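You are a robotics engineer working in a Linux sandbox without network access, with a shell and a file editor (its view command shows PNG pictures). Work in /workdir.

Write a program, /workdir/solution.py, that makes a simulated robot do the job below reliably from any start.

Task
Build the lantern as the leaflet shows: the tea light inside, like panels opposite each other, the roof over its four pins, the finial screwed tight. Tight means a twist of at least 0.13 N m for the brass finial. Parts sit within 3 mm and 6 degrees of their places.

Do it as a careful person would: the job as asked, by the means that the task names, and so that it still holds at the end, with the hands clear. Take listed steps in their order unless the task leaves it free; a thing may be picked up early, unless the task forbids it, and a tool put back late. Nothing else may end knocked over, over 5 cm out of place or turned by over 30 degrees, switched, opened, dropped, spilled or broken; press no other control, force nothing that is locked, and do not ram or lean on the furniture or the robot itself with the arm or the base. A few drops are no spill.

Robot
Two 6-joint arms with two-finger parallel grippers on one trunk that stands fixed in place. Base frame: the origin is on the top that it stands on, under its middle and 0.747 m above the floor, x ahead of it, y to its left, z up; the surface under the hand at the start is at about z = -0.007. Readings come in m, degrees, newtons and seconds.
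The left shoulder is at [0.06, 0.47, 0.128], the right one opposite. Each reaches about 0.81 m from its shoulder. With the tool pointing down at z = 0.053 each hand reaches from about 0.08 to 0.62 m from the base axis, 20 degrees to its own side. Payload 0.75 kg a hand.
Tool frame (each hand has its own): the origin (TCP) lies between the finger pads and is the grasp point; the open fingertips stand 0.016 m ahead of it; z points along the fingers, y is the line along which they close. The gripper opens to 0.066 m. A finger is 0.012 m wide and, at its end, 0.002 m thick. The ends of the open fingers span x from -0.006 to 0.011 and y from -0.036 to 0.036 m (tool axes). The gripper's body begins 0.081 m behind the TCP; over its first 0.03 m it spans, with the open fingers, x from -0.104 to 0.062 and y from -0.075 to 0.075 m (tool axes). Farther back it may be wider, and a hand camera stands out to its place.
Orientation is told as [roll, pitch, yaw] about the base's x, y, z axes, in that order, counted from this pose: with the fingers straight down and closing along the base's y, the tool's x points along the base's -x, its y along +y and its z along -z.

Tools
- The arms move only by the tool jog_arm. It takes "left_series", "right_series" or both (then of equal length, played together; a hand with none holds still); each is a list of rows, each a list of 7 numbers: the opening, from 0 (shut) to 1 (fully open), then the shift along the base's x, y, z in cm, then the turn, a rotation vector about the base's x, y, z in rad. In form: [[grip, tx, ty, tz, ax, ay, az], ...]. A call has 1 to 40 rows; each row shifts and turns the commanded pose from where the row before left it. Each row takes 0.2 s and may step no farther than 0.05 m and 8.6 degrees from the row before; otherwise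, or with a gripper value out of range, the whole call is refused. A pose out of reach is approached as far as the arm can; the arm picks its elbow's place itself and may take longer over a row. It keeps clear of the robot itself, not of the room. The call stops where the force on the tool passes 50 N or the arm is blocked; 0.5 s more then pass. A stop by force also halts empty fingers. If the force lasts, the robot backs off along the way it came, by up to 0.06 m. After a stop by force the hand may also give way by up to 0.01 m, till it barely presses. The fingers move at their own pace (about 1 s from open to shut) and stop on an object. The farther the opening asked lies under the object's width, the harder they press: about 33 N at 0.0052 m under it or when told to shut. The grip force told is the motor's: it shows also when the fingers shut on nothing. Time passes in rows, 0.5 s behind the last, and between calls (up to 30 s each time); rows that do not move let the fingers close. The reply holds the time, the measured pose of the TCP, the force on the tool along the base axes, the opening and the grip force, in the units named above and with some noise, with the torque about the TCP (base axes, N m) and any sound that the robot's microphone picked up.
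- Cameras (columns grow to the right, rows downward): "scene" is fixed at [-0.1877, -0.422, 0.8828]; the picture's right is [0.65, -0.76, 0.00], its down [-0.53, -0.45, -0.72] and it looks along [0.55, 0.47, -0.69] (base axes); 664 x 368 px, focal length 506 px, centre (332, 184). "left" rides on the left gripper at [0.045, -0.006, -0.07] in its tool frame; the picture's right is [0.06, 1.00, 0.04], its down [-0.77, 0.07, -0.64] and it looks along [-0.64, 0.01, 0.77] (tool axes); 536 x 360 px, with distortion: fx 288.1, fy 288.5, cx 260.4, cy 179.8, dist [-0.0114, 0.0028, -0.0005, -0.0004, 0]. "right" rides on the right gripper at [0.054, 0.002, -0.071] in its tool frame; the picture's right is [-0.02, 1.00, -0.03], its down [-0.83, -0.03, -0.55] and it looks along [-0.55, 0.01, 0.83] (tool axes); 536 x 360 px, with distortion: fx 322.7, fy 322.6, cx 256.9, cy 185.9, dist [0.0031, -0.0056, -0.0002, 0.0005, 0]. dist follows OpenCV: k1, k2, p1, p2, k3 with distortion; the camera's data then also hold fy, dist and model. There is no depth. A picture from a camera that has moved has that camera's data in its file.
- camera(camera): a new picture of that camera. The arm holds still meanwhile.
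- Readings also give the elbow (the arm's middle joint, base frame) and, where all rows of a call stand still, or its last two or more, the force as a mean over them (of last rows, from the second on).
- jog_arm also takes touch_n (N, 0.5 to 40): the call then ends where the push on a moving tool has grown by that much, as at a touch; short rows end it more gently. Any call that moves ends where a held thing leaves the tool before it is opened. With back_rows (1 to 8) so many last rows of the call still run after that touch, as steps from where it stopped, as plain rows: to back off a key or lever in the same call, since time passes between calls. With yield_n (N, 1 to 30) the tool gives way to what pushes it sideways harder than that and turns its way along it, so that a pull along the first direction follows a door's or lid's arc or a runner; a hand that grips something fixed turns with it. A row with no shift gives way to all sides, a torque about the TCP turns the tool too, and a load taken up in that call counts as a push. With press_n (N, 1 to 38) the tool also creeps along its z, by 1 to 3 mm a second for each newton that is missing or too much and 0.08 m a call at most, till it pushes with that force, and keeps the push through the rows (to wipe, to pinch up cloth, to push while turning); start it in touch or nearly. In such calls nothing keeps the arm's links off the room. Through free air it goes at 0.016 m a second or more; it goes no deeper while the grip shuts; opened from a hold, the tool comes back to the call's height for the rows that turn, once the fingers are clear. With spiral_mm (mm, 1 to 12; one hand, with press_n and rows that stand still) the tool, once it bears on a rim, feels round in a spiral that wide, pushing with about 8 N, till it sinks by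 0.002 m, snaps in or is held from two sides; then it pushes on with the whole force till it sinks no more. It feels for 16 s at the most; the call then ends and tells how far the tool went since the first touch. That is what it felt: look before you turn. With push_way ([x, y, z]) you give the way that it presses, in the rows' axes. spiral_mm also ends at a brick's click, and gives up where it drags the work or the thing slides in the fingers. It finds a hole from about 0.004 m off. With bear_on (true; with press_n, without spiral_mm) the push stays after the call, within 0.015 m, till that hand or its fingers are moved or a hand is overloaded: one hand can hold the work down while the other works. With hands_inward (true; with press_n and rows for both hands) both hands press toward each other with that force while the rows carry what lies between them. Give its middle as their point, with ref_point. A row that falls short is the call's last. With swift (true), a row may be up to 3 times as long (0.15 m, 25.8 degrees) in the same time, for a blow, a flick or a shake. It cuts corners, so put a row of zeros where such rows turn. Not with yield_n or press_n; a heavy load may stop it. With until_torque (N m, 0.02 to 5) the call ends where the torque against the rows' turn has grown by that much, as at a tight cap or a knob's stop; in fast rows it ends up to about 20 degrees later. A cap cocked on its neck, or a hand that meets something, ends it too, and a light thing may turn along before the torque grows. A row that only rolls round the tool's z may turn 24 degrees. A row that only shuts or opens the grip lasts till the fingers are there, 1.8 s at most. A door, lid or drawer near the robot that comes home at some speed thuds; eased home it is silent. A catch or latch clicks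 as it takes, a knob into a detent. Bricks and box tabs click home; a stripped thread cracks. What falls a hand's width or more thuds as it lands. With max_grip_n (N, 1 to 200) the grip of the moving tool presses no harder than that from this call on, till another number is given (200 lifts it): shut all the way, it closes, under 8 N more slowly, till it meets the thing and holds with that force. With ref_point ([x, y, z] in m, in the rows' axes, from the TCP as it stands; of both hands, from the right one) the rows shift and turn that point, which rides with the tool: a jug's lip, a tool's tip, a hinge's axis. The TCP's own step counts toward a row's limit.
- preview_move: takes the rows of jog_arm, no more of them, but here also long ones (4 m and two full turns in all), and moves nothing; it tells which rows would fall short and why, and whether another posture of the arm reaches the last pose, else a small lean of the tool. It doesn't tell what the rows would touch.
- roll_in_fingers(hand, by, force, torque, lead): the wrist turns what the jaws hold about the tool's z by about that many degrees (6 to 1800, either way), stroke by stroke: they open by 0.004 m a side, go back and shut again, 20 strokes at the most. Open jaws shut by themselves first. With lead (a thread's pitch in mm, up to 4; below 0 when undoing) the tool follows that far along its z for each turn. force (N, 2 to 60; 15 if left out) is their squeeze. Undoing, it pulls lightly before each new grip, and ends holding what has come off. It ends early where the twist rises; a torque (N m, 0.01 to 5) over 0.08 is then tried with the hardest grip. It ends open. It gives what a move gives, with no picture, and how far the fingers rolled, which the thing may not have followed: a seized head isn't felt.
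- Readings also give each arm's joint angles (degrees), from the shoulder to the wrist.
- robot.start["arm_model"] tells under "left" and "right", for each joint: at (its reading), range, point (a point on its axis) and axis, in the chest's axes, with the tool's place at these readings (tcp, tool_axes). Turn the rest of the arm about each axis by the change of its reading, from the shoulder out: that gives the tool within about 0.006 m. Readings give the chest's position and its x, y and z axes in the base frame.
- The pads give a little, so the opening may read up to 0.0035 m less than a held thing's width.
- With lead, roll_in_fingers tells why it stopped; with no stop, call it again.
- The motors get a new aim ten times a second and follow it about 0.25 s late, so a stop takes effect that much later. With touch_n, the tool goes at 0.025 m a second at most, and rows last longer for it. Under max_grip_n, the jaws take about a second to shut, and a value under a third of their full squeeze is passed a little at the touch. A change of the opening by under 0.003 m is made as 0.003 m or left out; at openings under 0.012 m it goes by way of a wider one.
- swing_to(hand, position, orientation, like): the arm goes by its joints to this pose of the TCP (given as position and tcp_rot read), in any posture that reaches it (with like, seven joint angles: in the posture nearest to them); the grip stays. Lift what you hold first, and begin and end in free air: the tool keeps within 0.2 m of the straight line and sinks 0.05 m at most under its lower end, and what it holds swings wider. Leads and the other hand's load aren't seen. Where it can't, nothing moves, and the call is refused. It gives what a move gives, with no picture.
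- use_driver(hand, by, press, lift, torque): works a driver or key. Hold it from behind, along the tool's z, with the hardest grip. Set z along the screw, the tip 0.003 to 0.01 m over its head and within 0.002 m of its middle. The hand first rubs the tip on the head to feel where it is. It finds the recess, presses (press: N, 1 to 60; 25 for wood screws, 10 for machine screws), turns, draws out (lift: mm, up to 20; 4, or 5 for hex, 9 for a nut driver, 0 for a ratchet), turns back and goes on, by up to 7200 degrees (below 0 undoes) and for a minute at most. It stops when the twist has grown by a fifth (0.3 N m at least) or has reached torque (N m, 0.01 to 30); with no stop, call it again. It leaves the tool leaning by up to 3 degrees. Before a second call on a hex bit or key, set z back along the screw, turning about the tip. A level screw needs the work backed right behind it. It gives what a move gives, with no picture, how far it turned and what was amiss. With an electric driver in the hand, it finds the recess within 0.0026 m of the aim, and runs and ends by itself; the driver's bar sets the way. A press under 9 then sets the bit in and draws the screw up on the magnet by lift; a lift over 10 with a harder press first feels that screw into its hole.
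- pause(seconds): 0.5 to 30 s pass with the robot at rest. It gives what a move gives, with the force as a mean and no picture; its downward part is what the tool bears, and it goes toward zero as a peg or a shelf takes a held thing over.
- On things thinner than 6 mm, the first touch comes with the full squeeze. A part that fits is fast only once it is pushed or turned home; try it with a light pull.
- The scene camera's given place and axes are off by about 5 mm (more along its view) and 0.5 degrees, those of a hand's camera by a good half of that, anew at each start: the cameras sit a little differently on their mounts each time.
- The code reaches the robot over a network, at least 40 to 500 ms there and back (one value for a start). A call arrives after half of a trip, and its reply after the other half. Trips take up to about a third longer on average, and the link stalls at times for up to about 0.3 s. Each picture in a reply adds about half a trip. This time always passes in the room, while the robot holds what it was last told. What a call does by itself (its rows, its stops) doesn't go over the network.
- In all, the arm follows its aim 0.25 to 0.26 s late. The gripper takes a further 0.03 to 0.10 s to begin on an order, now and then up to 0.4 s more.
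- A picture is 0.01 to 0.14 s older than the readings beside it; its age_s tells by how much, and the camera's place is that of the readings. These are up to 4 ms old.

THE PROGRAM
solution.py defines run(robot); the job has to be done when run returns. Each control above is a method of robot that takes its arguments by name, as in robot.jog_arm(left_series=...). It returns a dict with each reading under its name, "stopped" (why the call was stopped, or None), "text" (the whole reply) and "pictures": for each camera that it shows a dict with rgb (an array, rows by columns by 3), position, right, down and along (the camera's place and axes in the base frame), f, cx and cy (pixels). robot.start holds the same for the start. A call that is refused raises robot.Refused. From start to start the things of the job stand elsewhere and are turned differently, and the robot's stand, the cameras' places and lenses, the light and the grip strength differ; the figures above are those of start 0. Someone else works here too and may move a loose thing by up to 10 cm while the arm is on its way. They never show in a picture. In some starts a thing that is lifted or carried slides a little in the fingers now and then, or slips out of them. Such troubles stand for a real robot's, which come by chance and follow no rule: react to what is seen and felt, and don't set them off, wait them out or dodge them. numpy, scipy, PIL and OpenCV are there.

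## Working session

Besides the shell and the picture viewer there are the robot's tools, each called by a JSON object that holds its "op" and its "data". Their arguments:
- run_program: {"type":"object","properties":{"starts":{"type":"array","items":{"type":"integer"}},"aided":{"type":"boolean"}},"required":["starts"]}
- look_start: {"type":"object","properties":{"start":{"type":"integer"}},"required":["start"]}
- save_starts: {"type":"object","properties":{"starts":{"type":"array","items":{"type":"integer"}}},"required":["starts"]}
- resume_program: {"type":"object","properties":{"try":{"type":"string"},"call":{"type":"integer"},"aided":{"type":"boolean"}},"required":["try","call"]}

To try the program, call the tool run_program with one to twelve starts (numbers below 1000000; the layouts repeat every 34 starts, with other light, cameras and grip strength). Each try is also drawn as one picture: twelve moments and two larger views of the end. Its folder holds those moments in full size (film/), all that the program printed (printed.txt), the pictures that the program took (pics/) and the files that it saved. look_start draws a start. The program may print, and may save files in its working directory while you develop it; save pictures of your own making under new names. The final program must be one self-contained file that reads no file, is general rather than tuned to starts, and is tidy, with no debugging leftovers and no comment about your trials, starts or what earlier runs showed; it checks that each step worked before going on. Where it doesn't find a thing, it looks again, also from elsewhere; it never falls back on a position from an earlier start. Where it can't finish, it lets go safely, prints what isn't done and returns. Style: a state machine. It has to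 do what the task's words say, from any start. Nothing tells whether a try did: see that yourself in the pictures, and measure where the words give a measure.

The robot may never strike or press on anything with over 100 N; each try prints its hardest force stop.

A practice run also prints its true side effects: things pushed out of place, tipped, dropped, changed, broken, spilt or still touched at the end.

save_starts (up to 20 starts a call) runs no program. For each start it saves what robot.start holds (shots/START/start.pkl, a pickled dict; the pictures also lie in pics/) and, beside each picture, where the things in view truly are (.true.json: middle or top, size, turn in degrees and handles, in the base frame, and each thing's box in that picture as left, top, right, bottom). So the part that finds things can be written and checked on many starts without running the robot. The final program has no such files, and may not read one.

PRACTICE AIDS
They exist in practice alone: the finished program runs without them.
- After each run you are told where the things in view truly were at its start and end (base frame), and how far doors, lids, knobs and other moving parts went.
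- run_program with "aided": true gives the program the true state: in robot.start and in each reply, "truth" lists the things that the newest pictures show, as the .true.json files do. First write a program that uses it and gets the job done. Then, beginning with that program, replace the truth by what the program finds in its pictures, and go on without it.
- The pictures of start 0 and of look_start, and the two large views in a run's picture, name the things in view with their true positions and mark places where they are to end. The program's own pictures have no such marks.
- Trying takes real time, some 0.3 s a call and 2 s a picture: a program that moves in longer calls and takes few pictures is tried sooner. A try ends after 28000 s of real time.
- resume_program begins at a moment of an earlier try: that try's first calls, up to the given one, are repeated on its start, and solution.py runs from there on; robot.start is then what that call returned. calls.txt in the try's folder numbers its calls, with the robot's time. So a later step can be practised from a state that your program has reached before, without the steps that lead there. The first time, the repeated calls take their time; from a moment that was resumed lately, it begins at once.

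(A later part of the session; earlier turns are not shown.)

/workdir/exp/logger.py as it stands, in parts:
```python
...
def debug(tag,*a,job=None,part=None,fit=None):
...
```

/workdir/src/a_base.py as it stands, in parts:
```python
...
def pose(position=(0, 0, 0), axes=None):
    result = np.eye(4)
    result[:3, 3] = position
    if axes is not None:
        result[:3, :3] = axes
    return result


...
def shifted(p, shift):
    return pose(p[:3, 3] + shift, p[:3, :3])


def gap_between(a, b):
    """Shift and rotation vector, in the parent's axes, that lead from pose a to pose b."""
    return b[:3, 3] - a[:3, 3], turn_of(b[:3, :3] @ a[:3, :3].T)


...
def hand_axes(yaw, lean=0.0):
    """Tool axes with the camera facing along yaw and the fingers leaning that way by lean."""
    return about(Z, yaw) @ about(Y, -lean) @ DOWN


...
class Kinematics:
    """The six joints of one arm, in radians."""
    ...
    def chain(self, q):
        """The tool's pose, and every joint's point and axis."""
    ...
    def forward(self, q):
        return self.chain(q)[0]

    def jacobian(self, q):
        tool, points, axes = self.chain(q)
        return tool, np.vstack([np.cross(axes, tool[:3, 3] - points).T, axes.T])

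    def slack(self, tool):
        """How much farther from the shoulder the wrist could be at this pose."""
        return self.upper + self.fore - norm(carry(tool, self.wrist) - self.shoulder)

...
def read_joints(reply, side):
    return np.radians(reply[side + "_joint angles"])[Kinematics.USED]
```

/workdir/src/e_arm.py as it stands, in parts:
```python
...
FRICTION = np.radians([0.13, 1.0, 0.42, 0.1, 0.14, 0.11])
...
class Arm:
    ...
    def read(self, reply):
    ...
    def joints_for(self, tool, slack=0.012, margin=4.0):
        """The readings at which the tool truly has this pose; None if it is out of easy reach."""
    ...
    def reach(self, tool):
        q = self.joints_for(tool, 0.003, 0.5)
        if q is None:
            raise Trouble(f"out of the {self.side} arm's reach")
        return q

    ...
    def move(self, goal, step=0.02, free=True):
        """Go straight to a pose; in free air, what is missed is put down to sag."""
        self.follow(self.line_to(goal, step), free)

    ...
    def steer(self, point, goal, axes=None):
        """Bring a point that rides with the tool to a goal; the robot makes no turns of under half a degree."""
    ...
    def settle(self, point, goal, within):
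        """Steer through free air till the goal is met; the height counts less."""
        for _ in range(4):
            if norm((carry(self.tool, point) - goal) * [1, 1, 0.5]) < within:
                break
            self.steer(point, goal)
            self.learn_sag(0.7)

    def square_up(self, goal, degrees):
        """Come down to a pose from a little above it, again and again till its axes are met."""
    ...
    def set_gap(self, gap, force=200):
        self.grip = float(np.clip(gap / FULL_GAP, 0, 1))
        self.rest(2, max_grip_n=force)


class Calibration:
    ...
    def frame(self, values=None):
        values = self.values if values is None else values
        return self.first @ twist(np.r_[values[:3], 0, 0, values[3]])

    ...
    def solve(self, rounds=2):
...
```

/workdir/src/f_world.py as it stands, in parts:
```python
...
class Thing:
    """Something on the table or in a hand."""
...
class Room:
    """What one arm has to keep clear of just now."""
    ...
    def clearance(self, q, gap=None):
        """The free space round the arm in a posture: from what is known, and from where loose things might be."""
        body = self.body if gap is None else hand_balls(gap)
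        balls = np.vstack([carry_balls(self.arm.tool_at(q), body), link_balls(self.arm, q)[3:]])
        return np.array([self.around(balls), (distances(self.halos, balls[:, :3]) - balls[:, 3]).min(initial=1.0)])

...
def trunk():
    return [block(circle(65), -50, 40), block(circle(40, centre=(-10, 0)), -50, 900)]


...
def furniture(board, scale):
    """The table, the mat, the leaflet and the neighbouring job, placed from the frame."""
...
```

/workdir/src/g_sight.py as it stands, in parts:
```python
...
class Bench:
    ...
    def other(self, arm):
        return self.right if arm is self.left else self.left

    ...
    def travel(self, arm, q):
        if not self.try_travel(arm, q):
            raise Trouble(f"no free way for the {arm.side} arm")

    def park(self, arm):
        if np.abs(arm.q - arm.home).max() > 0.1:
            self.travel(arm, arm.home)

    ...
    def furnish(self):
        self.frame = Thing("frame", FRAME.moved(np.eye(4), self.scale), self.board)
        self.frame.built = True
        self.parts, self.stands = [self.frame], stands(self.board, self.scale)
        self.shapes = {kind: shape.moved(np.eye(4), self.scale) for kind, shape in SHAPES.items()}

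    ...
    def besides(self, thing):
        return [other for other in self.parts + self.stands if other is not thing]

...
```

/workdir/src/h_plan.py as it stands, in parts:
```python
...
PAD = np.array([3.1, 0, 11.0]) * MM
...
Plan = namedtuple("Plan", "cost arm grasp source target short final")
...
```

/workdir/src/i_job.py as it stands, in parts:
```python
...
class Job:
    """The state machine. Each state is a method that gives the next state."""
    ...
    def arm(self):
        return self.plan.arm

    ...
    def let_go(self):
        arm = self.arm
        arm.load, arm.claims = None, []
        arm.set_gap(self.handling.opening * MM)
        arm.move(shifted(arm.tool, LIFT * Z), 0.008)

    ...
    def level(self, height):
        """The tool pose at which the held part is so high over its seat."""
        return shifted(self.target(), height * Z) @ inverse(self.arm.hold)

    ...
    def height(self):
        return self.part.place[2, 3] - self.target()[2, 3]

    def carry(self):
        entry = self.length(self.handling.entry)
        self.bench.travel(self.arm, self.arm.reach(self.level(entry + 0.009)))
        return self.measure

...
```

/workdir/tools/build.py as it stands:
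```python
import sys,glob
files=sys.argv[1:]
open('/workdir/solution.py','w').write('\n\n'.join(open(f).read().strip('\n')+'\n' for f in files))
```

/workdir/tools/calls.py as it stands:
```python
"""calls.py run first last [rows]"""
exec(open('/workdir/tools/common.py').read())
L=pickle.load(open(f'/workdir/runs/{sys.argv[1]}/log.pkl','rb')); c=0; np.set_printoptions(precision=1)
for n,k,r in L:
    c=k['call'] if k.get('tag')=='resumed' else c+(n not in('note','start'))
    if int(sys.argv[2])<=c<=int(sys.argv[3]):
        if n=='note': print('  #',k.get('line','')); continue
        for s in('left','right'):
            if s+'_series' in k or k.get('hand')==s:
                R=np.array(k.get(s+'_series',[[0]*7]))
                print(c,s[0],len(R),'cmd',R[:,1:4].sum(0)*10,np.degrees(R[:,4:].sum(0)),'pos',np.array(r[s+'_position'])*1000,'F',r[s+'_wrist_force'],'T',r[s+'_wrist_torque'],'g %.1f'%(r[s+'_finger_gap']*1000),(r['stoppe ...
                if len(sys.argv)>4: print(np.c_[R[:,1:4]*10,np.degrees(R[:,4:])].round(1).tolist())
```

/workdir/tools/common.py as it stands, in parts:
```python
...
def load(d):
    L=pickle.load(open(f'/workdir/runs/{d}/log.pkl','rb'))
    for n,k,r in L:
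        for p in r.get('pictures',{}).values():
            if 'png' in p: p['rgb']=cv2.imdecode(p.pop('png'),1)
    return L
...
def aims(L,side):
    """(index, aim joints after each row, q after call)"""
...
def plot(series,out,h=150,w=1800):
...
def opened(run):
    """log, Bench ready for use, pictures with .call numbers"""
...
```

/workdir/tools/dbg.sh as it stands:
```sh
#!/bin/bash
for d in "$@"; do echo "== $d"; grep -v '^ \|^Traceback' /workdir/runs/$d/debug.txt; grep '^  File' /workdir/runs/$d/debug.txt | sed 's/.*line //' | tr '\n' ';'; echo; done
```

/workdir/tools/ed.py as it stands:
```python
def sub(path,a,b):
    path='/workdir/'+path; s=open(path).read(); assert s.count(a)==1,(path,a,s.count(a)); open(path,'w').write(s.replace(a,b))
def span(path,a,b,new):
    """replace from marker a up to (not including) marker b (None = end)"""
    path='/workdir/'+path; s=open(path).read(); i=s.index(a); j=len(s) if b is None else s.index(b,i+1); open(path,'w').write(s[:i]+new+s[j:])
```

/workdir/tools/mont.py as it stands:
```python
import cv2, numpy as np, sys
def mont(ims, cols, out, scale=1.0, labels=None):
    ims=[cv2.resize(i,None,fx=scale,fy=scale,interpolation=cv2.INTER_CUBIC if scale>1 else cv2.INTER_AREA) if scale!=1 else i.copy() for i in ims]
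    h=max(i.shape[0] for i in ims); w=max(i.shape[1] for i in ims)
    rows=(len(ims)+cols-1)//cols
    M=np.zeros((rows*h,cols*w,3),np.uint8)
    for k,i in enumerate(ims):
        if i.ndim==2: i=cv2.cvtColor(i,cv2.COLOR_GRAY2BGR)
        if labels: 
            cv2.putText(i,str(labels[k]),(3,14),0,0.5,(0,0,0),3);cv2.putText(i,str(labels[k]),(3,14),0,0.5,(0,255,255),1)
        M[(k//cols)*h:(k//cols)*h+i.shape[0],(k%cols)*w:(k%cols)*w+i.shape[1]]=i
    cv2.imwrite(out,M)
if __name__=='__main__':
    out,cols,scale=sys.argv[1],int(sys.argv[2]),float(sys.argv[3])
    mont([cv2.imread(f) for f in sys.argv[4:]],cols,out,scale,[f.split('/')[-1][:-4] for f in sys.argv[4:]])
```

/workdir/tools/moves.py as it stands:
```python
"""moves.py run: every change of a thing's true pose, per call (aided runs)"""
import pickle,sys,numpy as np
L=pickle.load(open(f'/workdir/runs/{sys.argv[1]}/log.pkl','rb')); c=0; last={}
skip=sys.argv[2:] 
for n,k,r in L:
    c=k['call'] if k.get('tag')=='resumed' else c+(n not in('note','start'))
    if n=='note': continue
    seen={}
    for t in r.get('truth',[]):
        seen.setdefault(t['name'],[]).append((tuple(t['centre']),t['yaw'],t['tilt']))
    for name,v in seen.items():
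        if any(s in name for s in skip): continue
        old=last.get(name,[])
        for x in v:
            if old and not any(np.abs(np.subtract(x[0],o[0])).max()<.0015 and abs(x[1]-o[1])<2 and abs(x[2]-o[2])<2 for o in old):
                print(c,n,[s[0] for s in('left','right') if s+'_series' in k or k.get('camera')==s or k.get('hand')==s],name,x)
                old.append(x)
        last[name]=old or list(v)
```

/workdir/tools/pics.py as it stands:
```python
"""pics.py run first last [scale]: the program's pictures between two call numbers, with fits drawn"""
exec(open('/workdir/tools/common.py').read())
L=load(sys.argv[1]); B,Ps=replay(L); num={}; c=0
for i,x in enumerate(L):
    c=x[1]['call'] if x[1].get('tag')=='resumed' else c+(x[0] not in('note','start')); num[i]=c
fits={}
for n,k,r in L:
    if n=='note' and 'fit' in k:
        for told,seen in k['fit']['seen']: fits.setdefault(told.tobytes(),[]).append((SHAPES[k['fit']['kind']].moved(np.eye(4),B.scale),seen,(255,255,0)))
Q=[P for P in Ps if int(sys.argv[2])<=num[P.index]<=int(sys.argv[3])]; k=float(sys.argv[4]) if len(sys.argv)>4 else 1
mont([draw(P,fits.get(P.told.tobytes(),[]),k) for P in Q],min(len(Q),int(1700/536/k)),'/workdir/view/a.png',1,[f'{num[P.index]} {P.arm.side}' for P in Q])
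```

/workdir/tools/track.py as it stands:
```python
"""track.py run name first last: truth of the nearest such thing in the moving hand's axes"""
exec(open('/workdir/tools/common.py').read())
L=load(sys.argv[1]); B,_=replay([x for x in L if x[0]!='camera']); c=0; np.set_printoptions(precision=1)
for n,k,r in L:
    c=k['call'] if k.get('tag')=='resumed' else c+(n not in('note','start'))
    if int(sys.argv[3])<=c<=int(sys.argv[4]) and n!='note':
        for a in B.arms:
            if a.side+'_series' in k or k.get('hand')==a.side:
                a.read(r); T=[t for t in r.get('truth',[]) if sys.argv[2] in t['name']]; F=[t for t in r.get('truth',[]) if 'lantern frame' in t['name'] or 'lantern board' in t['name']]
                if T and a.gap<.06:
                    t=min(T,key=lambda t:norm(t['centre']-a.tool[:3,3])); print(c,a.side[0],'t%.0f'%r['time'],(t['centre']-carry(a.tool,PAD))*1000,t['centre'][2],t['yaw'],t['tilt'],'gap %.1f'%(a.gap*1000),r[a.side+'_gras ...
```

```bash
cd /workdir; tools/dbg.sh 020_start5 | sed -n '/state pick fir/,$p' | grep -v '^state sink'| cut -c1-130; python3 tools/moves.py 020_start5 light candle cup panel finial roof
```

```text
state pick fir call 141 t 231
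last look 0.65 170 [-0.1 0.4 0.2 4.8 -0.8 0.0]
at grasp [-0.0 -0.1 0.5]
gripped 2.80 3.78 [0.4 0.2 -0.0]
state carry fir call 149 t 245
state measure fir call 150 t 248
anchor 0.84 [858, 892, 702] [-0.1 0.0 0.0 0.1 0.1 0.8]
hold 0.93 702 [-0.0 -0.2 0.1 1.3 2.2 1.4]
state line_up fir call 157 t 263
squared [0.2 0.7 109.0 -3.1 2.7 -3.2]
anchor 0.86 [698] [0.0 0.1 0.0 0.1 -0.0 -0.6]
hold 0.90 256 [0.1 -0.0 -0.1 -0.0 1.6 -0.4]
state enter fir call 159 t 265
above [-0.6 0.2 101.5 0.3 0.2 2.2]
pecked True [-0.3 -0.4 93.8 -0.0 1.3 3.7] [9.7 -10.2 2.6]
anchor 0.85 [670] [-0.1 0.0 0.0 0.1 -0.1 0.8]
hold 0.89 246 [0.0 0.2 -0.0 0.6 -0.8 0.1]
sunk True 87.81 [-1.2 -0.8 88.1 -0.4 1.0 2.5] [11.1 -10.8 3.3]
anchor 0.83 [663] [-0.3 0.1 0.0 0.0 -0.1 2.7]
hold 0.84 237 [0.5 0.2 -0.0 0.8 -2.7 -0.1]
sunk True 78.27 [-0.7 -0.8 79.0 -0.2 0.5 -1.9] [10.4 -9.8 3.0]
anchor 0.83 [656] [-0.1 0.0 0.0 0.0 -0.1 0.1]
hold 0.86 228 [0.9 -0.0 0.9 -0.1 -10.1 -0.3]
sunk True 63.88 [-0.5 -0.6 64.8 0.6 -14.2 -3.9] [8.7 -9.4 2.6]
anchor 0.81 [646] [0.1 0.5 0.0 -0.0 -0.1 2.7]
hold 0.85 208 [0.8 -0.1 0.2 -0.4 -5.0 0.4]
sunk True 49.00 [0.6 0.1 50.8 14.3 -15.0 1.0] [7.3 -7.2 4.4]
anchor 0.80 [640] [-0.1 0.3 0.0 0.0 -0.1 0.2]
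hold 0.92 190 [-1.4 0.1 -0.7 0.3 15.7 0.2]
sunk True 34.07 [-0.7 -0.7 36.6 -5.9 2.8 -1.9] [-7.1 7.2 -3.3]
anchor 0.84 [629] [-0.2 0.8 0.1 -0.4 -0.1 -1.4]
hold 0.90 175 [-0.4 0.1 -0.5 0.9 2.2 0.1]
sunk True 20.56 [-0.3 -0.9 23.2 -0.3 -1.5 0.3] [1.9 -3.6 3.6]
anchor 0.88 [562] [-0.3 0.4 0.0 -0.3 -0.1 -0.4]
hold 0.90 163 [-0.3 0.2 -0.1 1.1 -0.2 -0.3]
sunk True 7.14 [-1.0 -1.1 9.5 1.5 0.3 3.2] [4.1 -3.3 4.5]
anchor 0.88 [506] [-0.6 0.4 0.0 -0.2 -0.0 -0.3]
hold 0.78 151 [0.6 -0.0 0.3 -0.4 -4.1 -0.7]
sunk False 0.00 [0.7 -0.4 6.0 3.6 -7.6 6.8] [5.8 -4.2 14.8]
<run_path>.Trouble: jam
1864, in run;1822, in run;1616, in run;1795, in sink;
173 jog_arm ['l'] lantern frame ((0.35, -0.023, 0.064), -84.0, 0)
180 jog_arm ['l'] lantern board ((0.35, -0.023, 0.004), -85.0, 0)
```

```bash
cd /workdir && python3 tools/moves.py 020_start3 light candle cup panel finial roof;  tools/dbg.sh 020_start3 | grep 'pecked\|^check\|^inspect\|state check\|state pick' | cut -c1-100
```

```text
463 jog_arm ['r'] lantern frame ((0.348, 0.038, 0.062), -87.0, 2)
468 jog_arm ['r'] lantern frame ((0.348, 0.037, 0.06), -87.0, 0)
484 jog_arm ['r'] lantern frame ((0.35, 0.04, 0.063), -87.0, 2)
492 jog_arm ['r'] lantern frame ((0.348, 0.039, 0.06), -87.0, 0)
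492 jog_arm ['r'] lantern board ((0.348, 0.038, 0.0), -88.0, 0)
inspect 0.96 328 [-0.0 -0.6 0.9 -1.4 -5.1 -14.7]
state pick tea light call 99 t 164
pecked True [0.2 0.2 1.7 -3.3 -33.5 8.8] [8.1 13.1 1.7]
state check tea light call 128 t 216
check 0.83 217 [0.8 -0.8 0.3 -0.2 -13.3 -64.3]
inspect 0.80 900 [-0.3 0.4 0.1 0.0 0.7 0.5]
state pick fir call 140 t 245
pecked True [1.0 0.2 93.5 6.7 1.1 2.9] [6.1 -6.6 3.2]
state check fir call 188 t 314
check 0.88 335 [-0.3 -0.3 0.0 2.2 -1.6 -1.0]
inspect 0.81 764 [0.3 0.1 -0.3 2.1 0.9 -0.7]
state pick fir call 201 t 347
pecked True [0.1 0.1 92.5 -7.3 12.2 0.6] [1.6 -4.6 3.3]
state check fir call 245 t 414
check 0.79 386 [-0.6 -0.1 0.1 0.2 0.5 3.1]
inspect 0.91 807 [0.1 0.3 0.5 1.4 0.2 0.0]
state pick star call 260 t 446
pecked True [-0.9 0.0 93.3 4.2 7.0 1.5] [6.3 -16.5 3.6]
state check star call 305 t 517
check 0.91 345 [-0.2 0.6 0.0 -1.2 -2.1 5.4]
inspect 0.94 729 [-0.2 -0.0 0.5 0.2 2.9 -0.3]
state pick star call 320 t 553
pecked True [0.0 0.1 94.3 -14.2 -3.7 0.6] [7.6 -9.6 2.7]
state check star call 365 t 621
check 0.95 305 [-0.6 0.3 -0.7 -6.6 4.9 6.3]
inspect 0.94 1290 [-0.2 0.1 0.5 3.0 -0.3 0.3]
state pick roof call 377 t 654
pecked True [0.7 -0.5 2.8 -4.3 -6.0 5.0] [9.3 13.8 2.3]
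state check roof call 403 t 702
check 0.81 835 [-0.1 -0.9 0.2 -3.2 3.3 4.8]
inspect 0.85 426 [-1.6 -3.4 0.7 -16.2 8.7 -43.5]
state pick finial call 416 t 728
pecked False [1.7 1.9 10.9 17.2 -33.4 13.1] [1.4 7.3 7.8]
pecked False [1.6 -0.1 8.2 -2.6 -4.2 -3.7] [-0.2 4.7 11.8]
pecked False [2.2 0.2 9.0 9.2 -42.5 18.8] [-0.9 3.5 9.3]
pecked False [1.3 -0.1 8.7 3.1 -11.7 17.7] [-2.7 1.4 8.1]
pecked False [0.6 0.0 8.2 13.2 -72.9 17.6] [-3.0 0.6 5.9]
pecked False [0.7 -0.0 8.3 4.9 3.9 0.5] [-1.9 -0.8 4.6]
pecked False [0.2 -0.5 7.7 2.9 -15.1 -3.6] [-0.7 0.6 5.1]
pecked False [2.1 0.9 14.2 2.1 -60.4 14.3] [-2.0 -2.5 8.0]
pecked True [0.5 -0.1 7.5 5.3 -14.6 7.1] [-0.3 0.1 5.0]
```

```bash
cd /workdir && cat >> tools/common.py <<'EOF'
def restore(run,call=10**9):
    """Job as it was at the last state that began at or before a call; arms read up to that call"""
    L,B,Ps=opened(run); c=0; J=Job.__new__(Job); J.bench=B; J.setbacks=Counter()
    for n,k,r in L:
        c=k['call'] if k.get('tag')=='resumed' else c+(n not in('note','start'))
        if c>call: break
        if 'snap' in k: S=k['snap']
        if 'left_position' in r: now=r
    B.furnish(); B.frame.place=S['parts'][0][1]
    for k,p,b in S['parts'][1:]:
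        B.parts.append(Thing(k,B.shapes[k],p)); B.parts[-1].built=b
    B.fixtures=trunk()+furniture(B.board,B.scale)
    J.part=None if S['part'] is None else B.parts[S['part']]; J.seat=S['seat']
    J.plan=S['plan'] and Plan(*S['plan'])._replace(arm=getattr(B,S['plan'][1]))
    for a,d in zip(B.arms,S['arms']):
        a.__dict__.update(d); a.load=J.part if d['load'] else None; a.read(now)
    return J,B,Ps
EOF
cat > /tmp/s.py <<'EOF'
exec(open('/workdir/tools/common.py').read())
J,B,Ps=restore('020_start5'); p=J.plan
print(p.cost,p.short,carry(p.grasp,PAD)*1000,np.degrees(np.arcsin(p.grasp[0,2])))
R=Room(J.arm,None,B.besides(J.part))
for h in (0,.006,.012,.03):
    q=J.arm.reach(J.level(h)); print(h,[R.clearance(q,g)[0]*1000 for g in (.003,.012,.024)])
EOF
python3 /tmp/s.py; rm -f view/*; python3 tools/pics.py 020_start5 178 186 1.5
```

```text
3.213536311324782 0.0 [-13.91   0.    72.85] 29.999999999999996
0 [np.float64(-2.3695045792657643), np.float64(1.8782822851791816), np.float64(6.79861565108789)]
0.006 [np.float64(-1.9579501310378047), np.float64(1.8717180673855784), np.float64(6.792049541076794)]
0.012 [np.float64(4.014659869697777), np.float64(4.009574414728421), np.float64(6.78549176239993)]
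0.03 [np.float64(11.466734041687202), np.float64(11.459470828100258), np.float64(11.449786543317668)]
```

View /workdir/view/a.png

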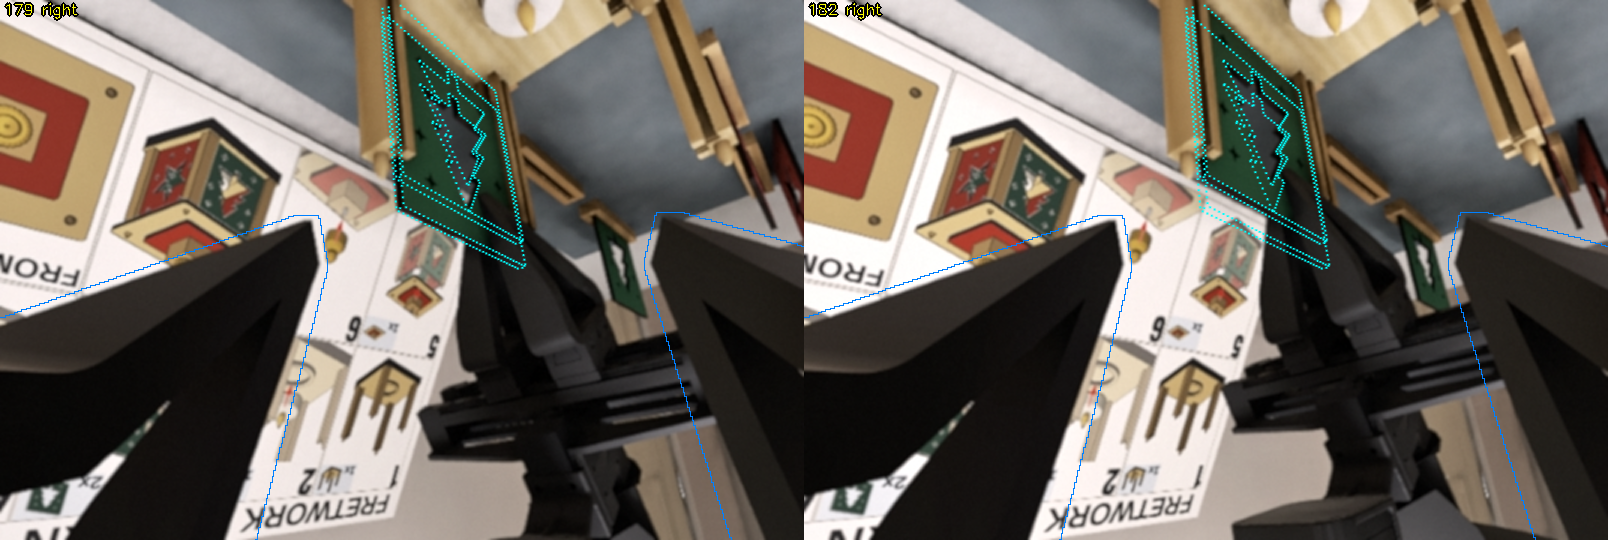

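```bash
cd /workdir && tools/dbg.sh 020_start3 | sed -n '/state pick finial/,$p' | grep -v '^anchor\|^state line' | cut -c1-100 | head -40; python3 tools/track.py 020_start3 finial 420 531 | awk 'NR%1==0' | cut -c1-75 | sed -n '4,24p;60,80p'; rm -f view/*; python3 tools/pics.py 020_start3 425 446 1
```

```text
state pick finial call 416 t 728
last look 0.90 112 [0.1 -0.1 0.0 1.2 1.0 0.3]
at grasp [-0.4 -0.4 -0.7]
gripped 25.10 26.34 [-0.6 -0.1 -0.7]
state carry finial call 426 t 745
state measure finial call 427 t 753
hold 0.83 212 [-1.0 -0.2 0.2 6.5 35.2 -0.3]
squared [-1.5 -1.1 19.0 0.1 -7.4 -0.4]
hold 0.88 51 [0.9 -0.0 -0.1 -0.1 23.1 -0.2]
squared [0.9 0.5 19.6 4.2 -3.0 -2.7]
hold 0.83 54 [-0.4 -0.0 -0.2 -0.1 10.4 -0.1]
state enter finial call 441 t 778
above [-0.0 0.3 12.9 4.5 -6.0 -0.2]
pecked False [1.7 1.9 10.9 17.2 -33.4 13.1] [1.4 7.3 7.8]
hold 0.91 54 [-0.4 0.0 0.4 -0.1 28.6 -0.2]
squared [0.4 0.9 18.6 3.3 -5.2 4.2]
hold 0.83 69 [0.3 -0.0 -0.5 0.0 -66.6 0.4]
squared [-0.2 -0.5 17.1 0.2 4.7 -7.9]
hold 0.84 50 [0.0 -0.0 0.2 -0.0 23.2 -0.1]
state enter finial call 454 t 792
above [0.6 0.3 13.7 -6.0 15.2 -5.0]
pecked False [1.6 -0.1 8.2 -2.6 -4.2 -3.7] [-0.2 4.7 11.8]
hold 0.89 53 [-0.7 -0.0 0.5 -0.0 97.5 -0.6]
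squared [-1.0 0.7 18.1 -4.6 -1.0 6.3]
hold 0.77 57 [0.2 -0.0 -0.3 -0.0 -5.6 0.0]
state enter finial call 465 t 803
above [-0.5 0.1 13.0 5.7 -10.9 8.9]
pecked False [2.2 0.2 9.0 9.2 -42.5 18.8] [-0.9 3.5 9.3]
hold 0.80 56 [-0.2 0.0 0.6 -0.1 63.1 -0.4]
squared [-0.5 0.5 17.9 2.7 -9.4 1.9]
hold 0.81 53 [-0.2 -0.0 -0.6 -0.0 46.8 -0.3]
squared [-1.7 0.9 16.7 -2.1 3.5 7.5]
hold 0.78 60 [0.2 0.0 -0.0 0.1 -12.4 0.1]
state enter finial call 476 t 814
above [-0.1 0.1 14.1 -0.3 -0.7 15.8]
pecked False [1.3 -0.1 8.7 3.1 -11.7 17.7] [-2.7 1.4 8.1]
hold 0.85 60 [-0.8 -0.0 -0.6 0.0 80.3 -0.5]
squared [-0.6 -0.5 17.7 -5.2 -1.0 -1.6]
hold 0.84 57 [0.1 0.0 -0.3 0.0 -33.2 0.2]
state enter finial call 486 t 824
424 r t742 [-0.2  9.2  1.1] 0.012 47.0 90 gap 40.0 0.1 [([0.346, 0.036, 0.0
425 r t743 [-1.1  9.   1.2] 0.012 46.0 90 gap 25.1 32.8 [([0.346, 0.036, 0.
426 r t745 [-1.   8.9  0.3] 0.048 45.0 90 gap 25.1 33.1 [([0.346, 0.036, 0.
427 r t753 [3.9 2.7 9.8] 0.172 -133.0 0 gap 25.1 33.0 [([0.346, 0.036, 0.06
436 r t774 [ 4.6  2.4 10.5] 0.182 -133.0 2 gap 25.1 32.7 [([0.346, 0.036, 0
437 r t775 [ 4.1  2.7 10.4] 0.178 -133.0 3 gap 25.1 32.6 [([0.346, 0.036, 0
439 r t777 [3.9 2.2 9.7] 0.179 -133.0 3 gap 25.1 33.2 [([0.346, 0.036, 0.06
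440 r t778 [3.9 2.6 9.8] 0.178 -133.0 4 gap 25.1 32.7 [([0.346, 0.036, 0.06
442 r t780 [3.4 2.2 9.8] 0.17 -133.0 4 gap 25.1 32.6 [([0.346, 0.036, 0.06]
443 r t781 [3.5 2.3 9.8] 0.17 -133.0 4 gap 25.1 33.2 [([0.346, 0.036, 0.06]
444 r t782 [ 3.5  2.4 10.4] 0.172 -133.0 4 gap 25.1 33.1 [([0.346, 0.036, 0
445 r t783 [ 3.9  1.7 10.3] 0.17 -132.0 5 gap 25.1 32.9 [([0.346, 0.036, 0.
446 r t784 [ 4.4  2.3 10.3] 0.17 -132.0 5 gap 25.1 33.1 [([0.346, 0.037, 0.
447 r t786 [ 4.1  2.3 10.4] 0.17 -132.0 6 gap 25.1 33.1 [([0.346, 0.037, 0.
449 r t787 [3.9 2.2 9.8] 0.182 -133.0 5 gap 25.1 32.8 [([0.346, 0.037, 0.06
450 r t789 [ 3.3  2.5 10. ] 0.177 -133.0 6 gap 25.1 33.1 [([0.346, 0.037, 0
452 r t790 [ 3.6  2.3 10.2] 0.183 -133.0 2 gap 25.1 32.9 [([0.346, 0.037, 0
453 r t792 [ 4.8  2.7 10. ] 0.176 -134.0 1 gap 25.1 32.9 [([0.346, 0.037, 0
455 r t793 [ 4.3  2.6 11.1] 0.173 -134.0 1 gap 25.1 33.1 [([0.346, 0.037, 0
456 r t794 [ 4.7  2.6 10.7] 0.171 -134.0 1 gap 25.1 33.6 [([0.346, 0.037, 0
457 r t796 [ 4.1  3.3 10.3] 0.173 -133.0 1 gap 25.1 33.3 [([0.346, 0.037, 0
503 r t843 [ 3.4  2.4 10.5] 0.185 -134.0 3 gap 25.1 32.3 [([0.349, 0.039, 0
504 r t844 [ 3.6  3.  10.5] 0.182 -134.0 4 gap 25.1 33.1 [([0.349, 0.039, 0
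506 r t846 [ 5.2  3.4 10. ] 0.17 -134.0 0 gap 25.1 33.1 [([0.349, 0.039, 0.
507 r t847 [ 4.4  3.7 10.3] 0.171 -134.0 1 gap 25.1 33.0 [([0.349, 0.038, 0
508 r t848 [ 5.   3.  10.4] 0.173 -134.0 2 gap 25.1 33.4 [([0.349, 0.038, 0
509 r t850 [ 5.   3.4 10.3] 0.168 -135.0 0 gap 25.1 32.8 [([0.349, 0.039, 0
510 r t851 [ 4.9  3.2 10.4] 0.168 -135.0 0 gap 25.1 33.2 [([0.349, 0.039, 0
511 r t852 [ 4.3  3.  10.7] 0.168 -135.0 0 gap 25.1 33.0 [([0.349, 0.039, 0
513 r t853 [ 4.5  2.7 10.3] 0.181 -135.0 2 gap 25.1 32.9 [([0.349, 0.039, 0
514 r t855 [ 4.3  3.2 10.4] 0.181 -134.0 3 gap 25.1 33.0 [([0.349, 0.039, 0
516 r t856 [ 4.3  3.1 10.5] 0.175 -134.0 1 gap 25.1 33.1 [([0.349, 0.039, 0
517 r t858 [ 4.7  3.1 10.5] 0.171 -134.0 1 gap 25.1 33.0 [([0.349, 0.039, 0
518 r t859 [ 4.5  3.1 10.8] 0.173 -134.0 2 gap 25.1 32.8 [([0.349, 0.039, 0
519 r t860 [ 4.5  3.9 10. ] 0.173 -134.0 2 gap 25.1 33.1 [([0.349, 0.039, 0
520 r t861 [ 4.8  2.8 10.7] 0.175 -134.0 0 gap 25.1 33.1 [([0.349, 0.039, 0
521 r t862 [ 4.9  2.8 10.8] 0.175 -134.0 0 gap 25.1 33.5 [([0.349, 0.039, 0
522 r t863 [ 4.9  2.8 10. ] 0.174 -134.0 0 gap 25.1 32.9 [([0.349, 0.04, 0.
524 r t865 [ 4.8  3.5 10.3] 0.181 -135.0 1 gap 25.1 32.9 [([0.349, 0.039, 0
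525 r t866 [ 4.3  3.1 10.1] 0.18 -135.0 1 gap 25.1 33.0 [([0.349, 0.039, 0.
527 r t868 [ 4.   2.5 10.3] 0.175 -134.0 2 gap 25.1 33.3 [([0.349, 0.039, 0
528 r t869 [ 4.2  3.2 10.1] 0.174 -134.0 1 gap 25.1 33.0 [([0.349, 0.039, 0
```

View /workdir/view/a.png

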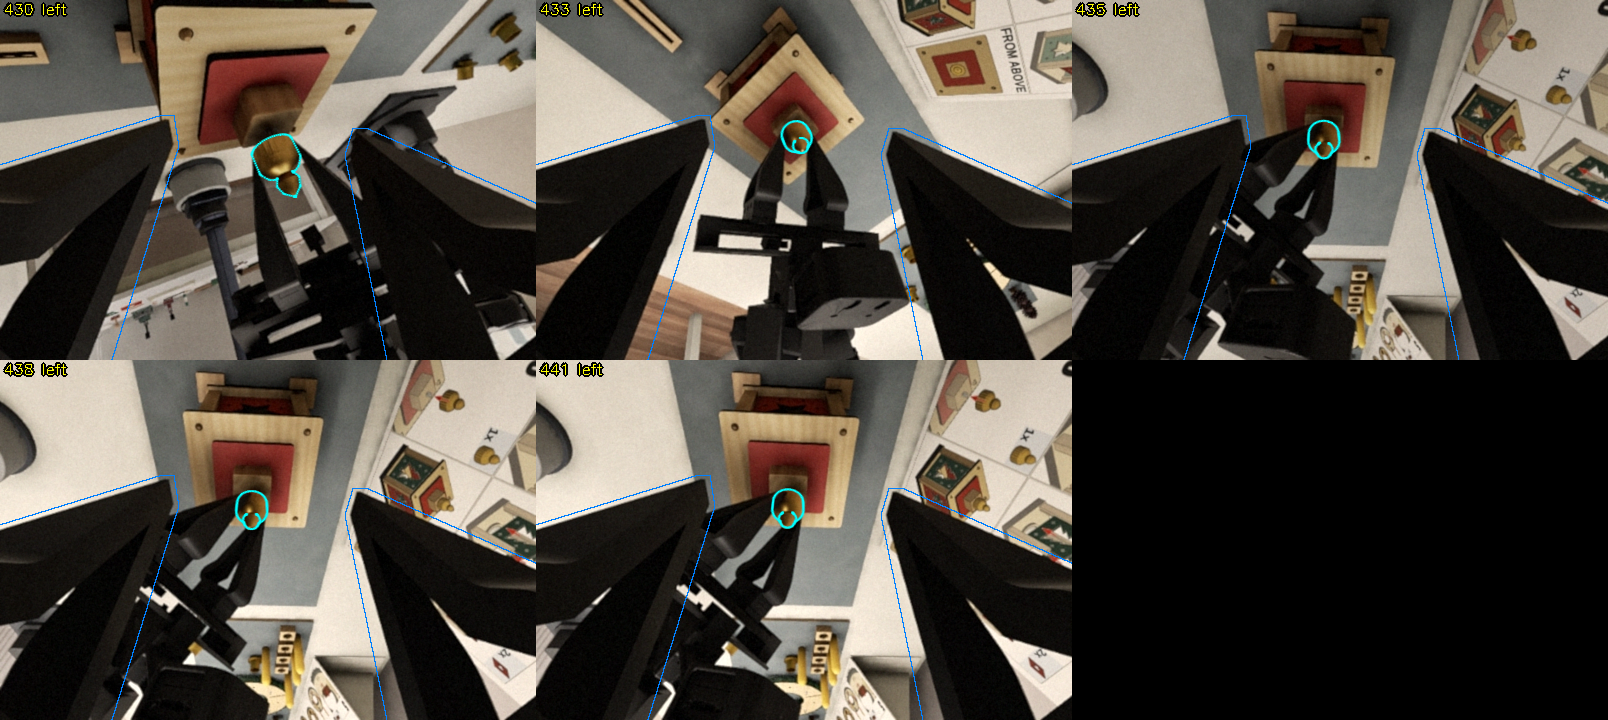

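```bash
cd /workdir && cat > exp/e9.py <<'EOF'

FIRST='screw'
def _tr(r,tag):
    T={t['name']:t for t in r.get('truth',[])}
    debug(tag,[(T[n]['centre'],T[n]['yaw'],T[n]['tilt']) for n in('brass finial','lantern roof') if n in T],r['right_wrist_force'],r['right_wrist_torque'],r['right_finger_gap'])
def _screw(self):
    B,arm,part=self.bench,self.arm,self.part; R=B.robot
    r=R.pause(seconds=.5); debug('T',[t for t in r['truth'] if 'finial' in t['name']])
    _tr(r,'start')
    point=arm.hold[:3,3]; here=carry(arm.tool,point)
    arm.steer(point,here-.004*Z); _tr(R.log[-1][2],'push'); debug('h',self.height()*1000)
    arm.steer(point,here); 
    self.let_go(); _tr(R.log[-1][2],'released')
    mid=carry(part.place,.008*Z)
    best=None
    for a in B.arms:
        for yaw in range(-180,180,10):
            g=pose(mid,hand_axes(yaw,0))@pose((0,0,-.011)); q=a.joints_for(shifted(g,.035*Z),.003)
            if q is not None:
                c=abs(q[5])-50*a.model.slack(g)
                if best is None or c<best[0]: best=(c,a,g,q)
    _,a,g,q=best; debug('arm',a.side,a.model.slack(g))
    B.park(B.other(a)); a.set_gap(.04); B.travel(a,q)
    a.square_up(shifted(g,.025*Z),.5); a.move(shifted(g,.004*Z),.006); a.settle((0,0,.011),mid,.0005)
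    a.set_gap(0,15); _tr(R.log[-1][2],'gripped')
    for k in range(8):
        r=R.roll_in_fingers(hand=a.side,by=360,lead=1.0,force=15); _tr(r,'roll'); debug(r['text'][:60],r['stopped'],r['time'],r[a.side+'_position'])
        if k==0: debug(r['text'][-900:], [x for x in r if not x.startswith(('left','right'))])
        if r['stopped']: break
Job.screw=_screw
EOF
python3 tools/resume.py 020_start3 531 exp/e9.py
```

```text
sink
```

{"op": "resume_program", "data": {"try": "020_start3", "call": 531, "aided": true}}

```text
start 3: the program ran to its end; ended at 933 s after 15 calls; force stops 0; side effects: lantern roof is still touched; picture: runs/021_start3/film.png
truly, at the start (base frame, m): battery tea light middle [0.265, -0.081, 0.017], turned 128.0 degrees; fir panel middle [0.298, 0.327, 0.047], turned 98.0 degrees; fir panel middle [0.406, 0.338, 0.047], turned 92.0 degrees; star panel middle [0.399, 0.203, 0.047], turned 91.0 degrees; star panel middle [0.286, 0.203, 0.047], turned 92.0 degrees; lantern roof middle [0.383, -0.205, 0.02], turned -12.0 degrees; brass finial middle [0.272, -0.233, 0.012], turned 128.0 degrees; lantern frame middle [0.346, 0.036, 0.06], turned -88.0 degrees; lantern board middle [0.346, 0.036, 0.0], turned -88.0 degrees; lantern leaflet middle [0.613, 0.057, 0.123], turned -90.0 degrees; beeswax candle middle [0.477, -0.435, 0.045], turned -101.0 degrees
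truly, at the end (base frame, m): fir panel middle [0.394, 0.042, 0.063], turned 94.0 degrees; fir panel middle [0.301, 0.036, 0.063], turned 93.0 degrees; star panel middle [0.35, -0.007, 0.063], turned -177.0 degrees; star panel middle [0.344, 0.085, 0.063], turned -177.0 degrees; lantern roof middle [0.347, 0.04, 0.132], turned -86.0 degrees; brass finial middle [0.346, 0.04, 0.168], turned 76.0 degrees; lantern frame middle [0.348, 0.039, 0.06], turned -87.0 degrees; lantern board middle [0.348, 0.039, 0.0], turned -88.0 degrees; brass candle cup middle [0.245, -0.469, 0.018], turned -10.0 degrees; lantern leaflet middle [0.613, 0.057, 0.123], turned -90.0 degrees; brass candle cup middle [0.325, -0.464, 0.015], turned -66.0 degrees; beeswax candle middle [0.409, -0.497, 0.045], turned -95.0 degrees; beeswax candle middle [0.477, -0.435, 0.045], turned -101.0 degrees; brass candle cup middle [0.385, -0.547, 0.015], turned -51.0 degrees; beeswax candle middle [0.479, -0.489, 0.045], turned -105.0 degrees; brass candle cup middle [0.255, -0.622, 0.015], turned -75.0 degrees
```

```bash
cd /workdir && cat runs/021_start3/debug.txt; python3 tools/calls.py 021_start3 531 560
```

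```text
state _restore  call 531 t 0
state _screw finial call 531 t 0
T [{'name': 'brass finial', 'centre': [0.349, 0.04, 0.168], 'size': [0.026, 0.026, 0.035], 'yaw': -134.0, 'tilt': 0, 'foot_top_z': [0.15, 0.185]}]
start [([0.349, 0.04, 0.168], -134.0, 0), ([0.349, 0.04, 0.132], -87.0, 0)] [-0.5, 0.7, 4.6] [-0.05, 0.19, 0.09] 0.03
push [([0.349, 0.041, 0.168], -134.0, 0), ([0.349, 0.04, 0.132], -87.0, 0)] [-3.3, -1.4, 6.0] [-0.15, 0.18, 0.01] 0.03
h 7.20
released [([0.349, 0.04, 0.168], -135.0, 0), ([0.349, 0.04, 0.132], -87.0, 0)] [-0.2, -0.2, -4.5] [-0.05, -0.05, -0.25] 0.04
arm left 0.03
gripped [([0.349, 0.04, 0.168], -135.0, 0), ([0.349, 0.04, 0.132], -87.0, 0)] [4.6, 2.9, 3.9] [0.01, -0.25, -0.04] 0.04
roll [([0.346, 0.04, 0.168], 76.0, 1), ([0.347, 0.04, 0.132], -86.0, 1)] [5.5, 2.4, 3.8] [0.02, -0.25, -0.02] 0.04
time: 933.1
left_position: [0.3473, 0.0294, 0.1593]
left_tcp the arm has no room for the strokes 933.10 [0.3473, 0.0294, 0.1593]
time: 933.1
left_position: [0.3473, 0.0294, 0.1593]
left_tcp_rot: [-2.5, 2.6, 126.2]
left_wrist_force: [6.7, -8.6, 2.7]
left_wrist_torque: [0.13, 0.12, -0.15]
left_finger_gap: 0.0429
left_grasp_force: 15.1
left_joint angles: [57.9, 34.2, 0.0, 52.7, -2.7, 90.6, -175.9]
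left_elbow: [0.1759, 0.2851, 0.343]
right_position: [0.2669, -0.4195, 0.2836]
right_tcp_rot: [1.6, -10.4, 14.8]
right_wrist_force: [5.5, 2.4, 3.8]
right_wrist_torque: [0.02, -0.25, -0.02]
right_finger_gap: 0.04
right_grasp_force: 0.1
right_joint angles: [11.7, -33.3, 0.0, 110.1, 2.2, 92.9, -3.1]
right_elbow: [-0.0519, -0.4931, 0.4119]
chest position: [0.0001, -0.0002, 0.128]
chest axes: [[1.0, 0.0, 0.0], [0.0, 1.0, 0.0], [0.0, 0.0, 1.0]]
fingers rolled: 153.0
strokes: 5
stopped: the arm has no room for the strokes ['stopped', 'text', 'time', 'chest position', 'chest axes', 'fingers rolled', 'strokes', 'truth', 'pictures']
  # 
  # state _restore  call 531 t 0
  # 
  # state _screw finial call 531 t 0
  # T [{'name': 'brass finial', 'centre': [0.349, 0.04, 0.168], 'size': [0.026, 0.026, 0.035], 'yaw': -134.0, 'tilt': 0, 'foot_top_z': [0.15, 0.185]}]
  # start [([0.349, 0.04, 0.168], -134.0, 0), ([0.349, 0.04, 0.132], -87.0, 0)] [-0.5, 0.7, 4.6] [-0.05, 0.19, 0.09] 0.03
533 r 2 cmd [ 0.4  0.1 -2.6] [0. 0. 0.] pos [341.4  28.8 159. ] F [-3.3, -1.4, 6.0] T [-0.15, 0.18, 0.01] g 25.1 
  # push [([0.349, 0.041, 0.168], -134.0, 0), ([0.349, 0.04, 0.132], -87.0, 0)] [-3.3, -1.4, 6.0] [-0.15, 0.18, 0.01] 0.03
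  # h 7.20
534 r 2 cmd [-2.6  4.7 28.7] [0. 0. 0.] pos [341.3  30.5 161.6] F [-0.8, -2.6, -4.8] T [0.17, -0.23, -0.15] g 25.1 
535 r 2 cmd [0. 0. 0.] [0. 0. 0.] pos [341.2  30.9 162. ] F [-1.0, 1.6, -3.6] T [-0.02, -0.07, -0.28] g 40.0 
536 r 6 cmd [ 0.4  0.  38.5] [ 0.8 -0.   0.2] pos [341.6  31.7 196.1] F [-0.2, -0.2, -4.5] T [-0.05, -0.05, -0.25] g 40.0 
  # released [([0.349, 0.04, 0.168], -135.0, 0), ([0.349, 0.04, 0.132], -87.0, 0)] [-0.2, -0.2, -4.5] [-0.05, -0.05, -0.25] 0.04
  # arm left 0.03
537 r 21 cmd [ -76.8 -452.3   60.2] [ -4.4  57.8 -28.7] pos [ 267.1 -419.5  283.7] F [5.0, 2.5, 4.8] T [0.0, -0.25, -0.06] g 40.0 
538 l 2 cmd [0. 0. 0.] [0. 0. 0.] pos [348.1 113.1 302.1] F [1.1, -1.7, 3.2] T [0.14, 0.19, -0.04] g 40.0 
539 l 5 cmd [  0.2 -80.1 -97. ] [ 0.2  1.2 28. ] pos [347.4  36.2 205.3] F [-5.0, 8.5, -2.3] T [0.07, 0.12, -0.04] g 40.0 
540 l 4 cmd [  2.5   1.7 -13.7] [0.8 1.4 0.5] pos [349.4  36.7 195.5] F [1.1, -2.1, 4.0] T [0.23, 0.07, 0.02] g 40.0 
541 l 6 cmd [-2.1 -0.9 -2.1] [-1.6 -1.6 -0.9] pos [349.6  34.1 175.7] F [8.1, -11.3, 4.8] T [0.17, 0.16, 0.0] g 40.0 
542 l 2 cmd [ 2.1  2.2 -4.6] [0. 0. 0.] pos [350.3  35.  168.3] F [8.3, -14.1, 3.8] T [0.16, 0.14, 0.07] g 40.0 
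543 l 2 cmd [-1.2 -2.9  1.2] [0. 0. 0.] pos [349.9  34.9 168.7] F [-1.4, 2.7, -5.6] T [-0.18, -0.06, 0.0] g 40.0 
544 l 2 cmd [-0.1  0.1  1.5] [0. 0. 0.] pos [349.6  34.7 170.5] F [3.5, -4.4, -0.2] T [0.08, 0.05, -0.01] g 40.0 
545 l 2 cmd [0. 0. 0.] [0. 0. 0.] pos [349.8  33.7 170.6] F [7.8, -10.9, 2.3] T [0.22, 0.13, 0.04] g 24.8 
  # gripped [([0.349, 0.04, 0.168], -135.0, 0), ([0.349, 0.04, 0.132], -87.0, 0)] [4.6, 2.9, 3.9] [0.01, -0.25, -0.04] 0.04
546 l 1 cmd [0 0 0] [0. 0. 0.] pos [347.3  29.4 159.3] F [6.7, -8.6, 2.7] T [0.13, 0.12, -0.15] g 42.9 the arm has no room for the strokes
  # roll [([0.346, 0.04, 0.168], 76.0, 1), ([0.347, 0.04, 0.132], -86.0, 1)] [5.5, 2.4, 3.8] [0.02, -0.25, -0.02] 0.04
  # time: 933.1
left_position: [0.3473, 0.0294, 0.1593]
left_tcp the arm has no room for the strokes 933.10 [0.3473, 0.0294, 0.1593]
  # time: 933.1
left_position: [0.3473, 0.0294, 0.1593]
left_tcp_rot: [-2.5, 2.6, 126.2]
left_wrist_force: [6.7, -8.6, 2.7]
left_wrist_torque: [0.13, 0.12, -0.15]
left_finger_gap: 0.0429
left_grasp_force: 15.1
left_joint angles: [57.9, 34.2, 0.0, 52.7, -2.7, 90.6, -175.9]
left_elbow: [0.1759, 0.2851, 0.343]
right_position: [0.2669, -0.4195, 0.2836]
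right_tcp_rot: [1.6, -10.4, 14.8]
right_wrist_force: [5.5, 2.4, 3.8]
right_wrist_torque: [0.02, -0.25, -0.02]
right_finger_gap: 0.04
right_grasp_force: 0.1
right_joint angles: [11.7, -33.3, 0.0, 110.1, 2.2, 92.9, -3.1]
right_elbow: [-0.0519, -0.4931, 0.4119]
chest position: [0.0001, -0.0002, 0.128]
chest axes: [[1.0, 0.0, 0.0], [0.0, 1.0, 0.0], [0.0, 0.0, 1.0]]
fingers rolled: 153.0
strokes: 5
stopped: the arm has no room for the strokes ['stopped', 'text', 'time', 'chest position', 'chest axes', 'fingers rolled', 'strokes', 'truth', 'pictures']
```

```bash
cd /workdir; cat > /tmp/s.py <<'EOF'
exec(open('/workdir/tools/common.py').read())
for run in ('020_start3','020_start0','020_start5'):
  L=pickle.load(open(f'runs/{run}/log.pkl','rb'))
  for side in('left','right'):
    K=Kinematics(L[0][2],side); lead=np.zeros(6); prev=read_joints(L[0][2],side); D=[]
    for i,A,q,r in aims(L,side):
        first=prev
        for a in A:
            if a is not None: lead=(lead+a-prev).clip(-FRICTION,FRICTION); prev=a
        if r[side+'_finger_gap']>.06 and np.abs(prev-first).max()>.2: D.append((q,q-prev+lead,r['time']))
    Q=np.array([d[0] for d in D]); S=np.degrees([d[1] for d in D]); T=np.array([d[2] for d in D])
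    def feat(q):
        tool,p,a=K.chain(q); f=[]
        for lev in (tool[:3,3]-p,np.tile(tool[:3,0],(6,1)),np.tile(tool[:3,1],(6,1)),np.tile(tool[:3,2],(6,1))):
            f.append(a[:,1]*lev[:,0]-a[:,0]*lev[:,1])
        return np.array(f).T
    F=np.array([feat(q) for q in Q]); print(run,side,len(Q),'sd',S.std(0))
    res=[]
    for j in range(6):
        A=np.c_[np.ones(len(Q)),F[:,j]]; c=np.linalg.solve(A.T@A+1e-3*np.eye(5),A.T@S[:,j]); res.append((S[:,j]-A@c).std())
    print('  gravity',np.array(res))
    # constant twist in tool / base axes
    A=[]
    for q in Q:
        tool,Jm=K.jacobian(q); Ji=np.linalg.inv(Jm); A.append(np.c_[np.eye(6),Ji[:,3:]@tool[:3,:3],Ji[:,3:]])
    A=np.array(A); c=np.linalg.lstsq(A.reshape(-1,12),S.ravel(),rcond=None)[0]; print('  twist',(S-A@c).std(0),c)
EOF
python3 /tmp/s.py
```

```text
020_start3 left 50 sd [0.49 0.78 0.96 1.03 0.99 1.01]
  gravity [0.49 0.41 0.63 0.38 0.43 0.86]
  twist [0.27 0.5  0.43 0.26 0.31 0.31] [ -0.04   0.38  -0.31   0.06   0.63 100.     0.64  -1.04 100.11   0.59   0.43   0.01]
020_start3 right 55 sd [0.69 1.23 1.5  1.43 1.72 1.78]
  gravity [0.69 0.7  0.9  0.81 0.6  1.7 ]
  twist [0.38 0.7  0.68 0.45 0.5  0.51] [   0.08   -0.1    -0.25   -0.54    0.71 -191.89   -1.04   -0.77  191.83   -0.47    1.18   -0.17]
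020_start0 left 45 sd [0.44 0.63 0.71 0.89 0.83 0.87]
  gravity [0.44 0.23 0.36 0.39 0.35 0.75]
  twist [0.19 0.4  0.38 0.28 0.32 0.32] [ -0.01   0.48  -0.05   0.01   0.47 -40.63   0.44  -0.87 -40.48   0.33   0.31   0.08]
020_start0 right 62 sd [0.34 0.76 0.96 0.92 0.95 0.85]
  gravity [0.34 0.29 0.62 0.46 0.4  0.76]
  twist [0.17 0.42 0.42 0.28 0.27 0.28] [  -0.07    0.6     0.1     0.02    0.24  112.04   -0.08   -0.97 -112.15   -0.45    0.43   -0.13]
020_start5 left 32 sd [0.54 0.81 1.15 1.08 1.23 1.05]
  gravity [0.54 0.39 0.78 0.36 0.52 0.9 ]
  twist [0.27 0.4  0.54 0.3  0.37 0.36] [ -0.05   0.56  -0.15   0.04   0.8  523.57   1.26  -0.85 523.64   0.31   0.12  -0.06]
020_start5 right 29 sd [0.7  0.85 0.99 1.25 1.01 1.25]
  gravity [0.7  0.35 0.53 0.44 0.43 1.06]
  twist [0.21 0.48 0.53 0.29 0.36 0.33] [  0.09   0.38  -0.61  -0.05   0.84  72.01  -1.1   -0.76 -71.92  -0.55   0.51   0.15]
```

```bash
cd /workdir && cat > /tmp/s.py <<'EOF'
exec(open('/workdir/tools/common.py').read())
ser=[]
for run,side in (('020_start3','right'),('020_start0','left')):
    L=pickle.load(open(f'runs/{run}/log.pkl','rb'))
    K=Kinematics(L[0][2],side); lead=np.zeros(6); prev=read_joints(L[0][2],side); D=[]
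    for i,A,q,r in aims(L,side):
        first=prev
        for a in A:
            if a is not None: lead=(lead+a-prev).clip(-FRICTION,FRICTION); prev=a
        if r[side+'_finger_gap']>.06 and np.abs(prev-first).max()>.2:
            C=K.forward(prev); T=K.forward(q+lead-np.radians([0,.55,0,0,0,0])); s,v=gap_between(C,T)
            D.append(np.r_[s*1000,np.degrees(v),np.degrees(C[:3,:3].T@v),np.degrees(q)])
    D=np.array(D); ser+=[('pos',D[:,:3].T),('rot base',D[:,3:6].T),('rot tool',D[:,6:9].T),('q6',D[:,14])]
plot(ser,'view/a.png',110,1100)
EOF
rm -f view/*; python3 /tmp/s.py
```

```text
(no output)
```

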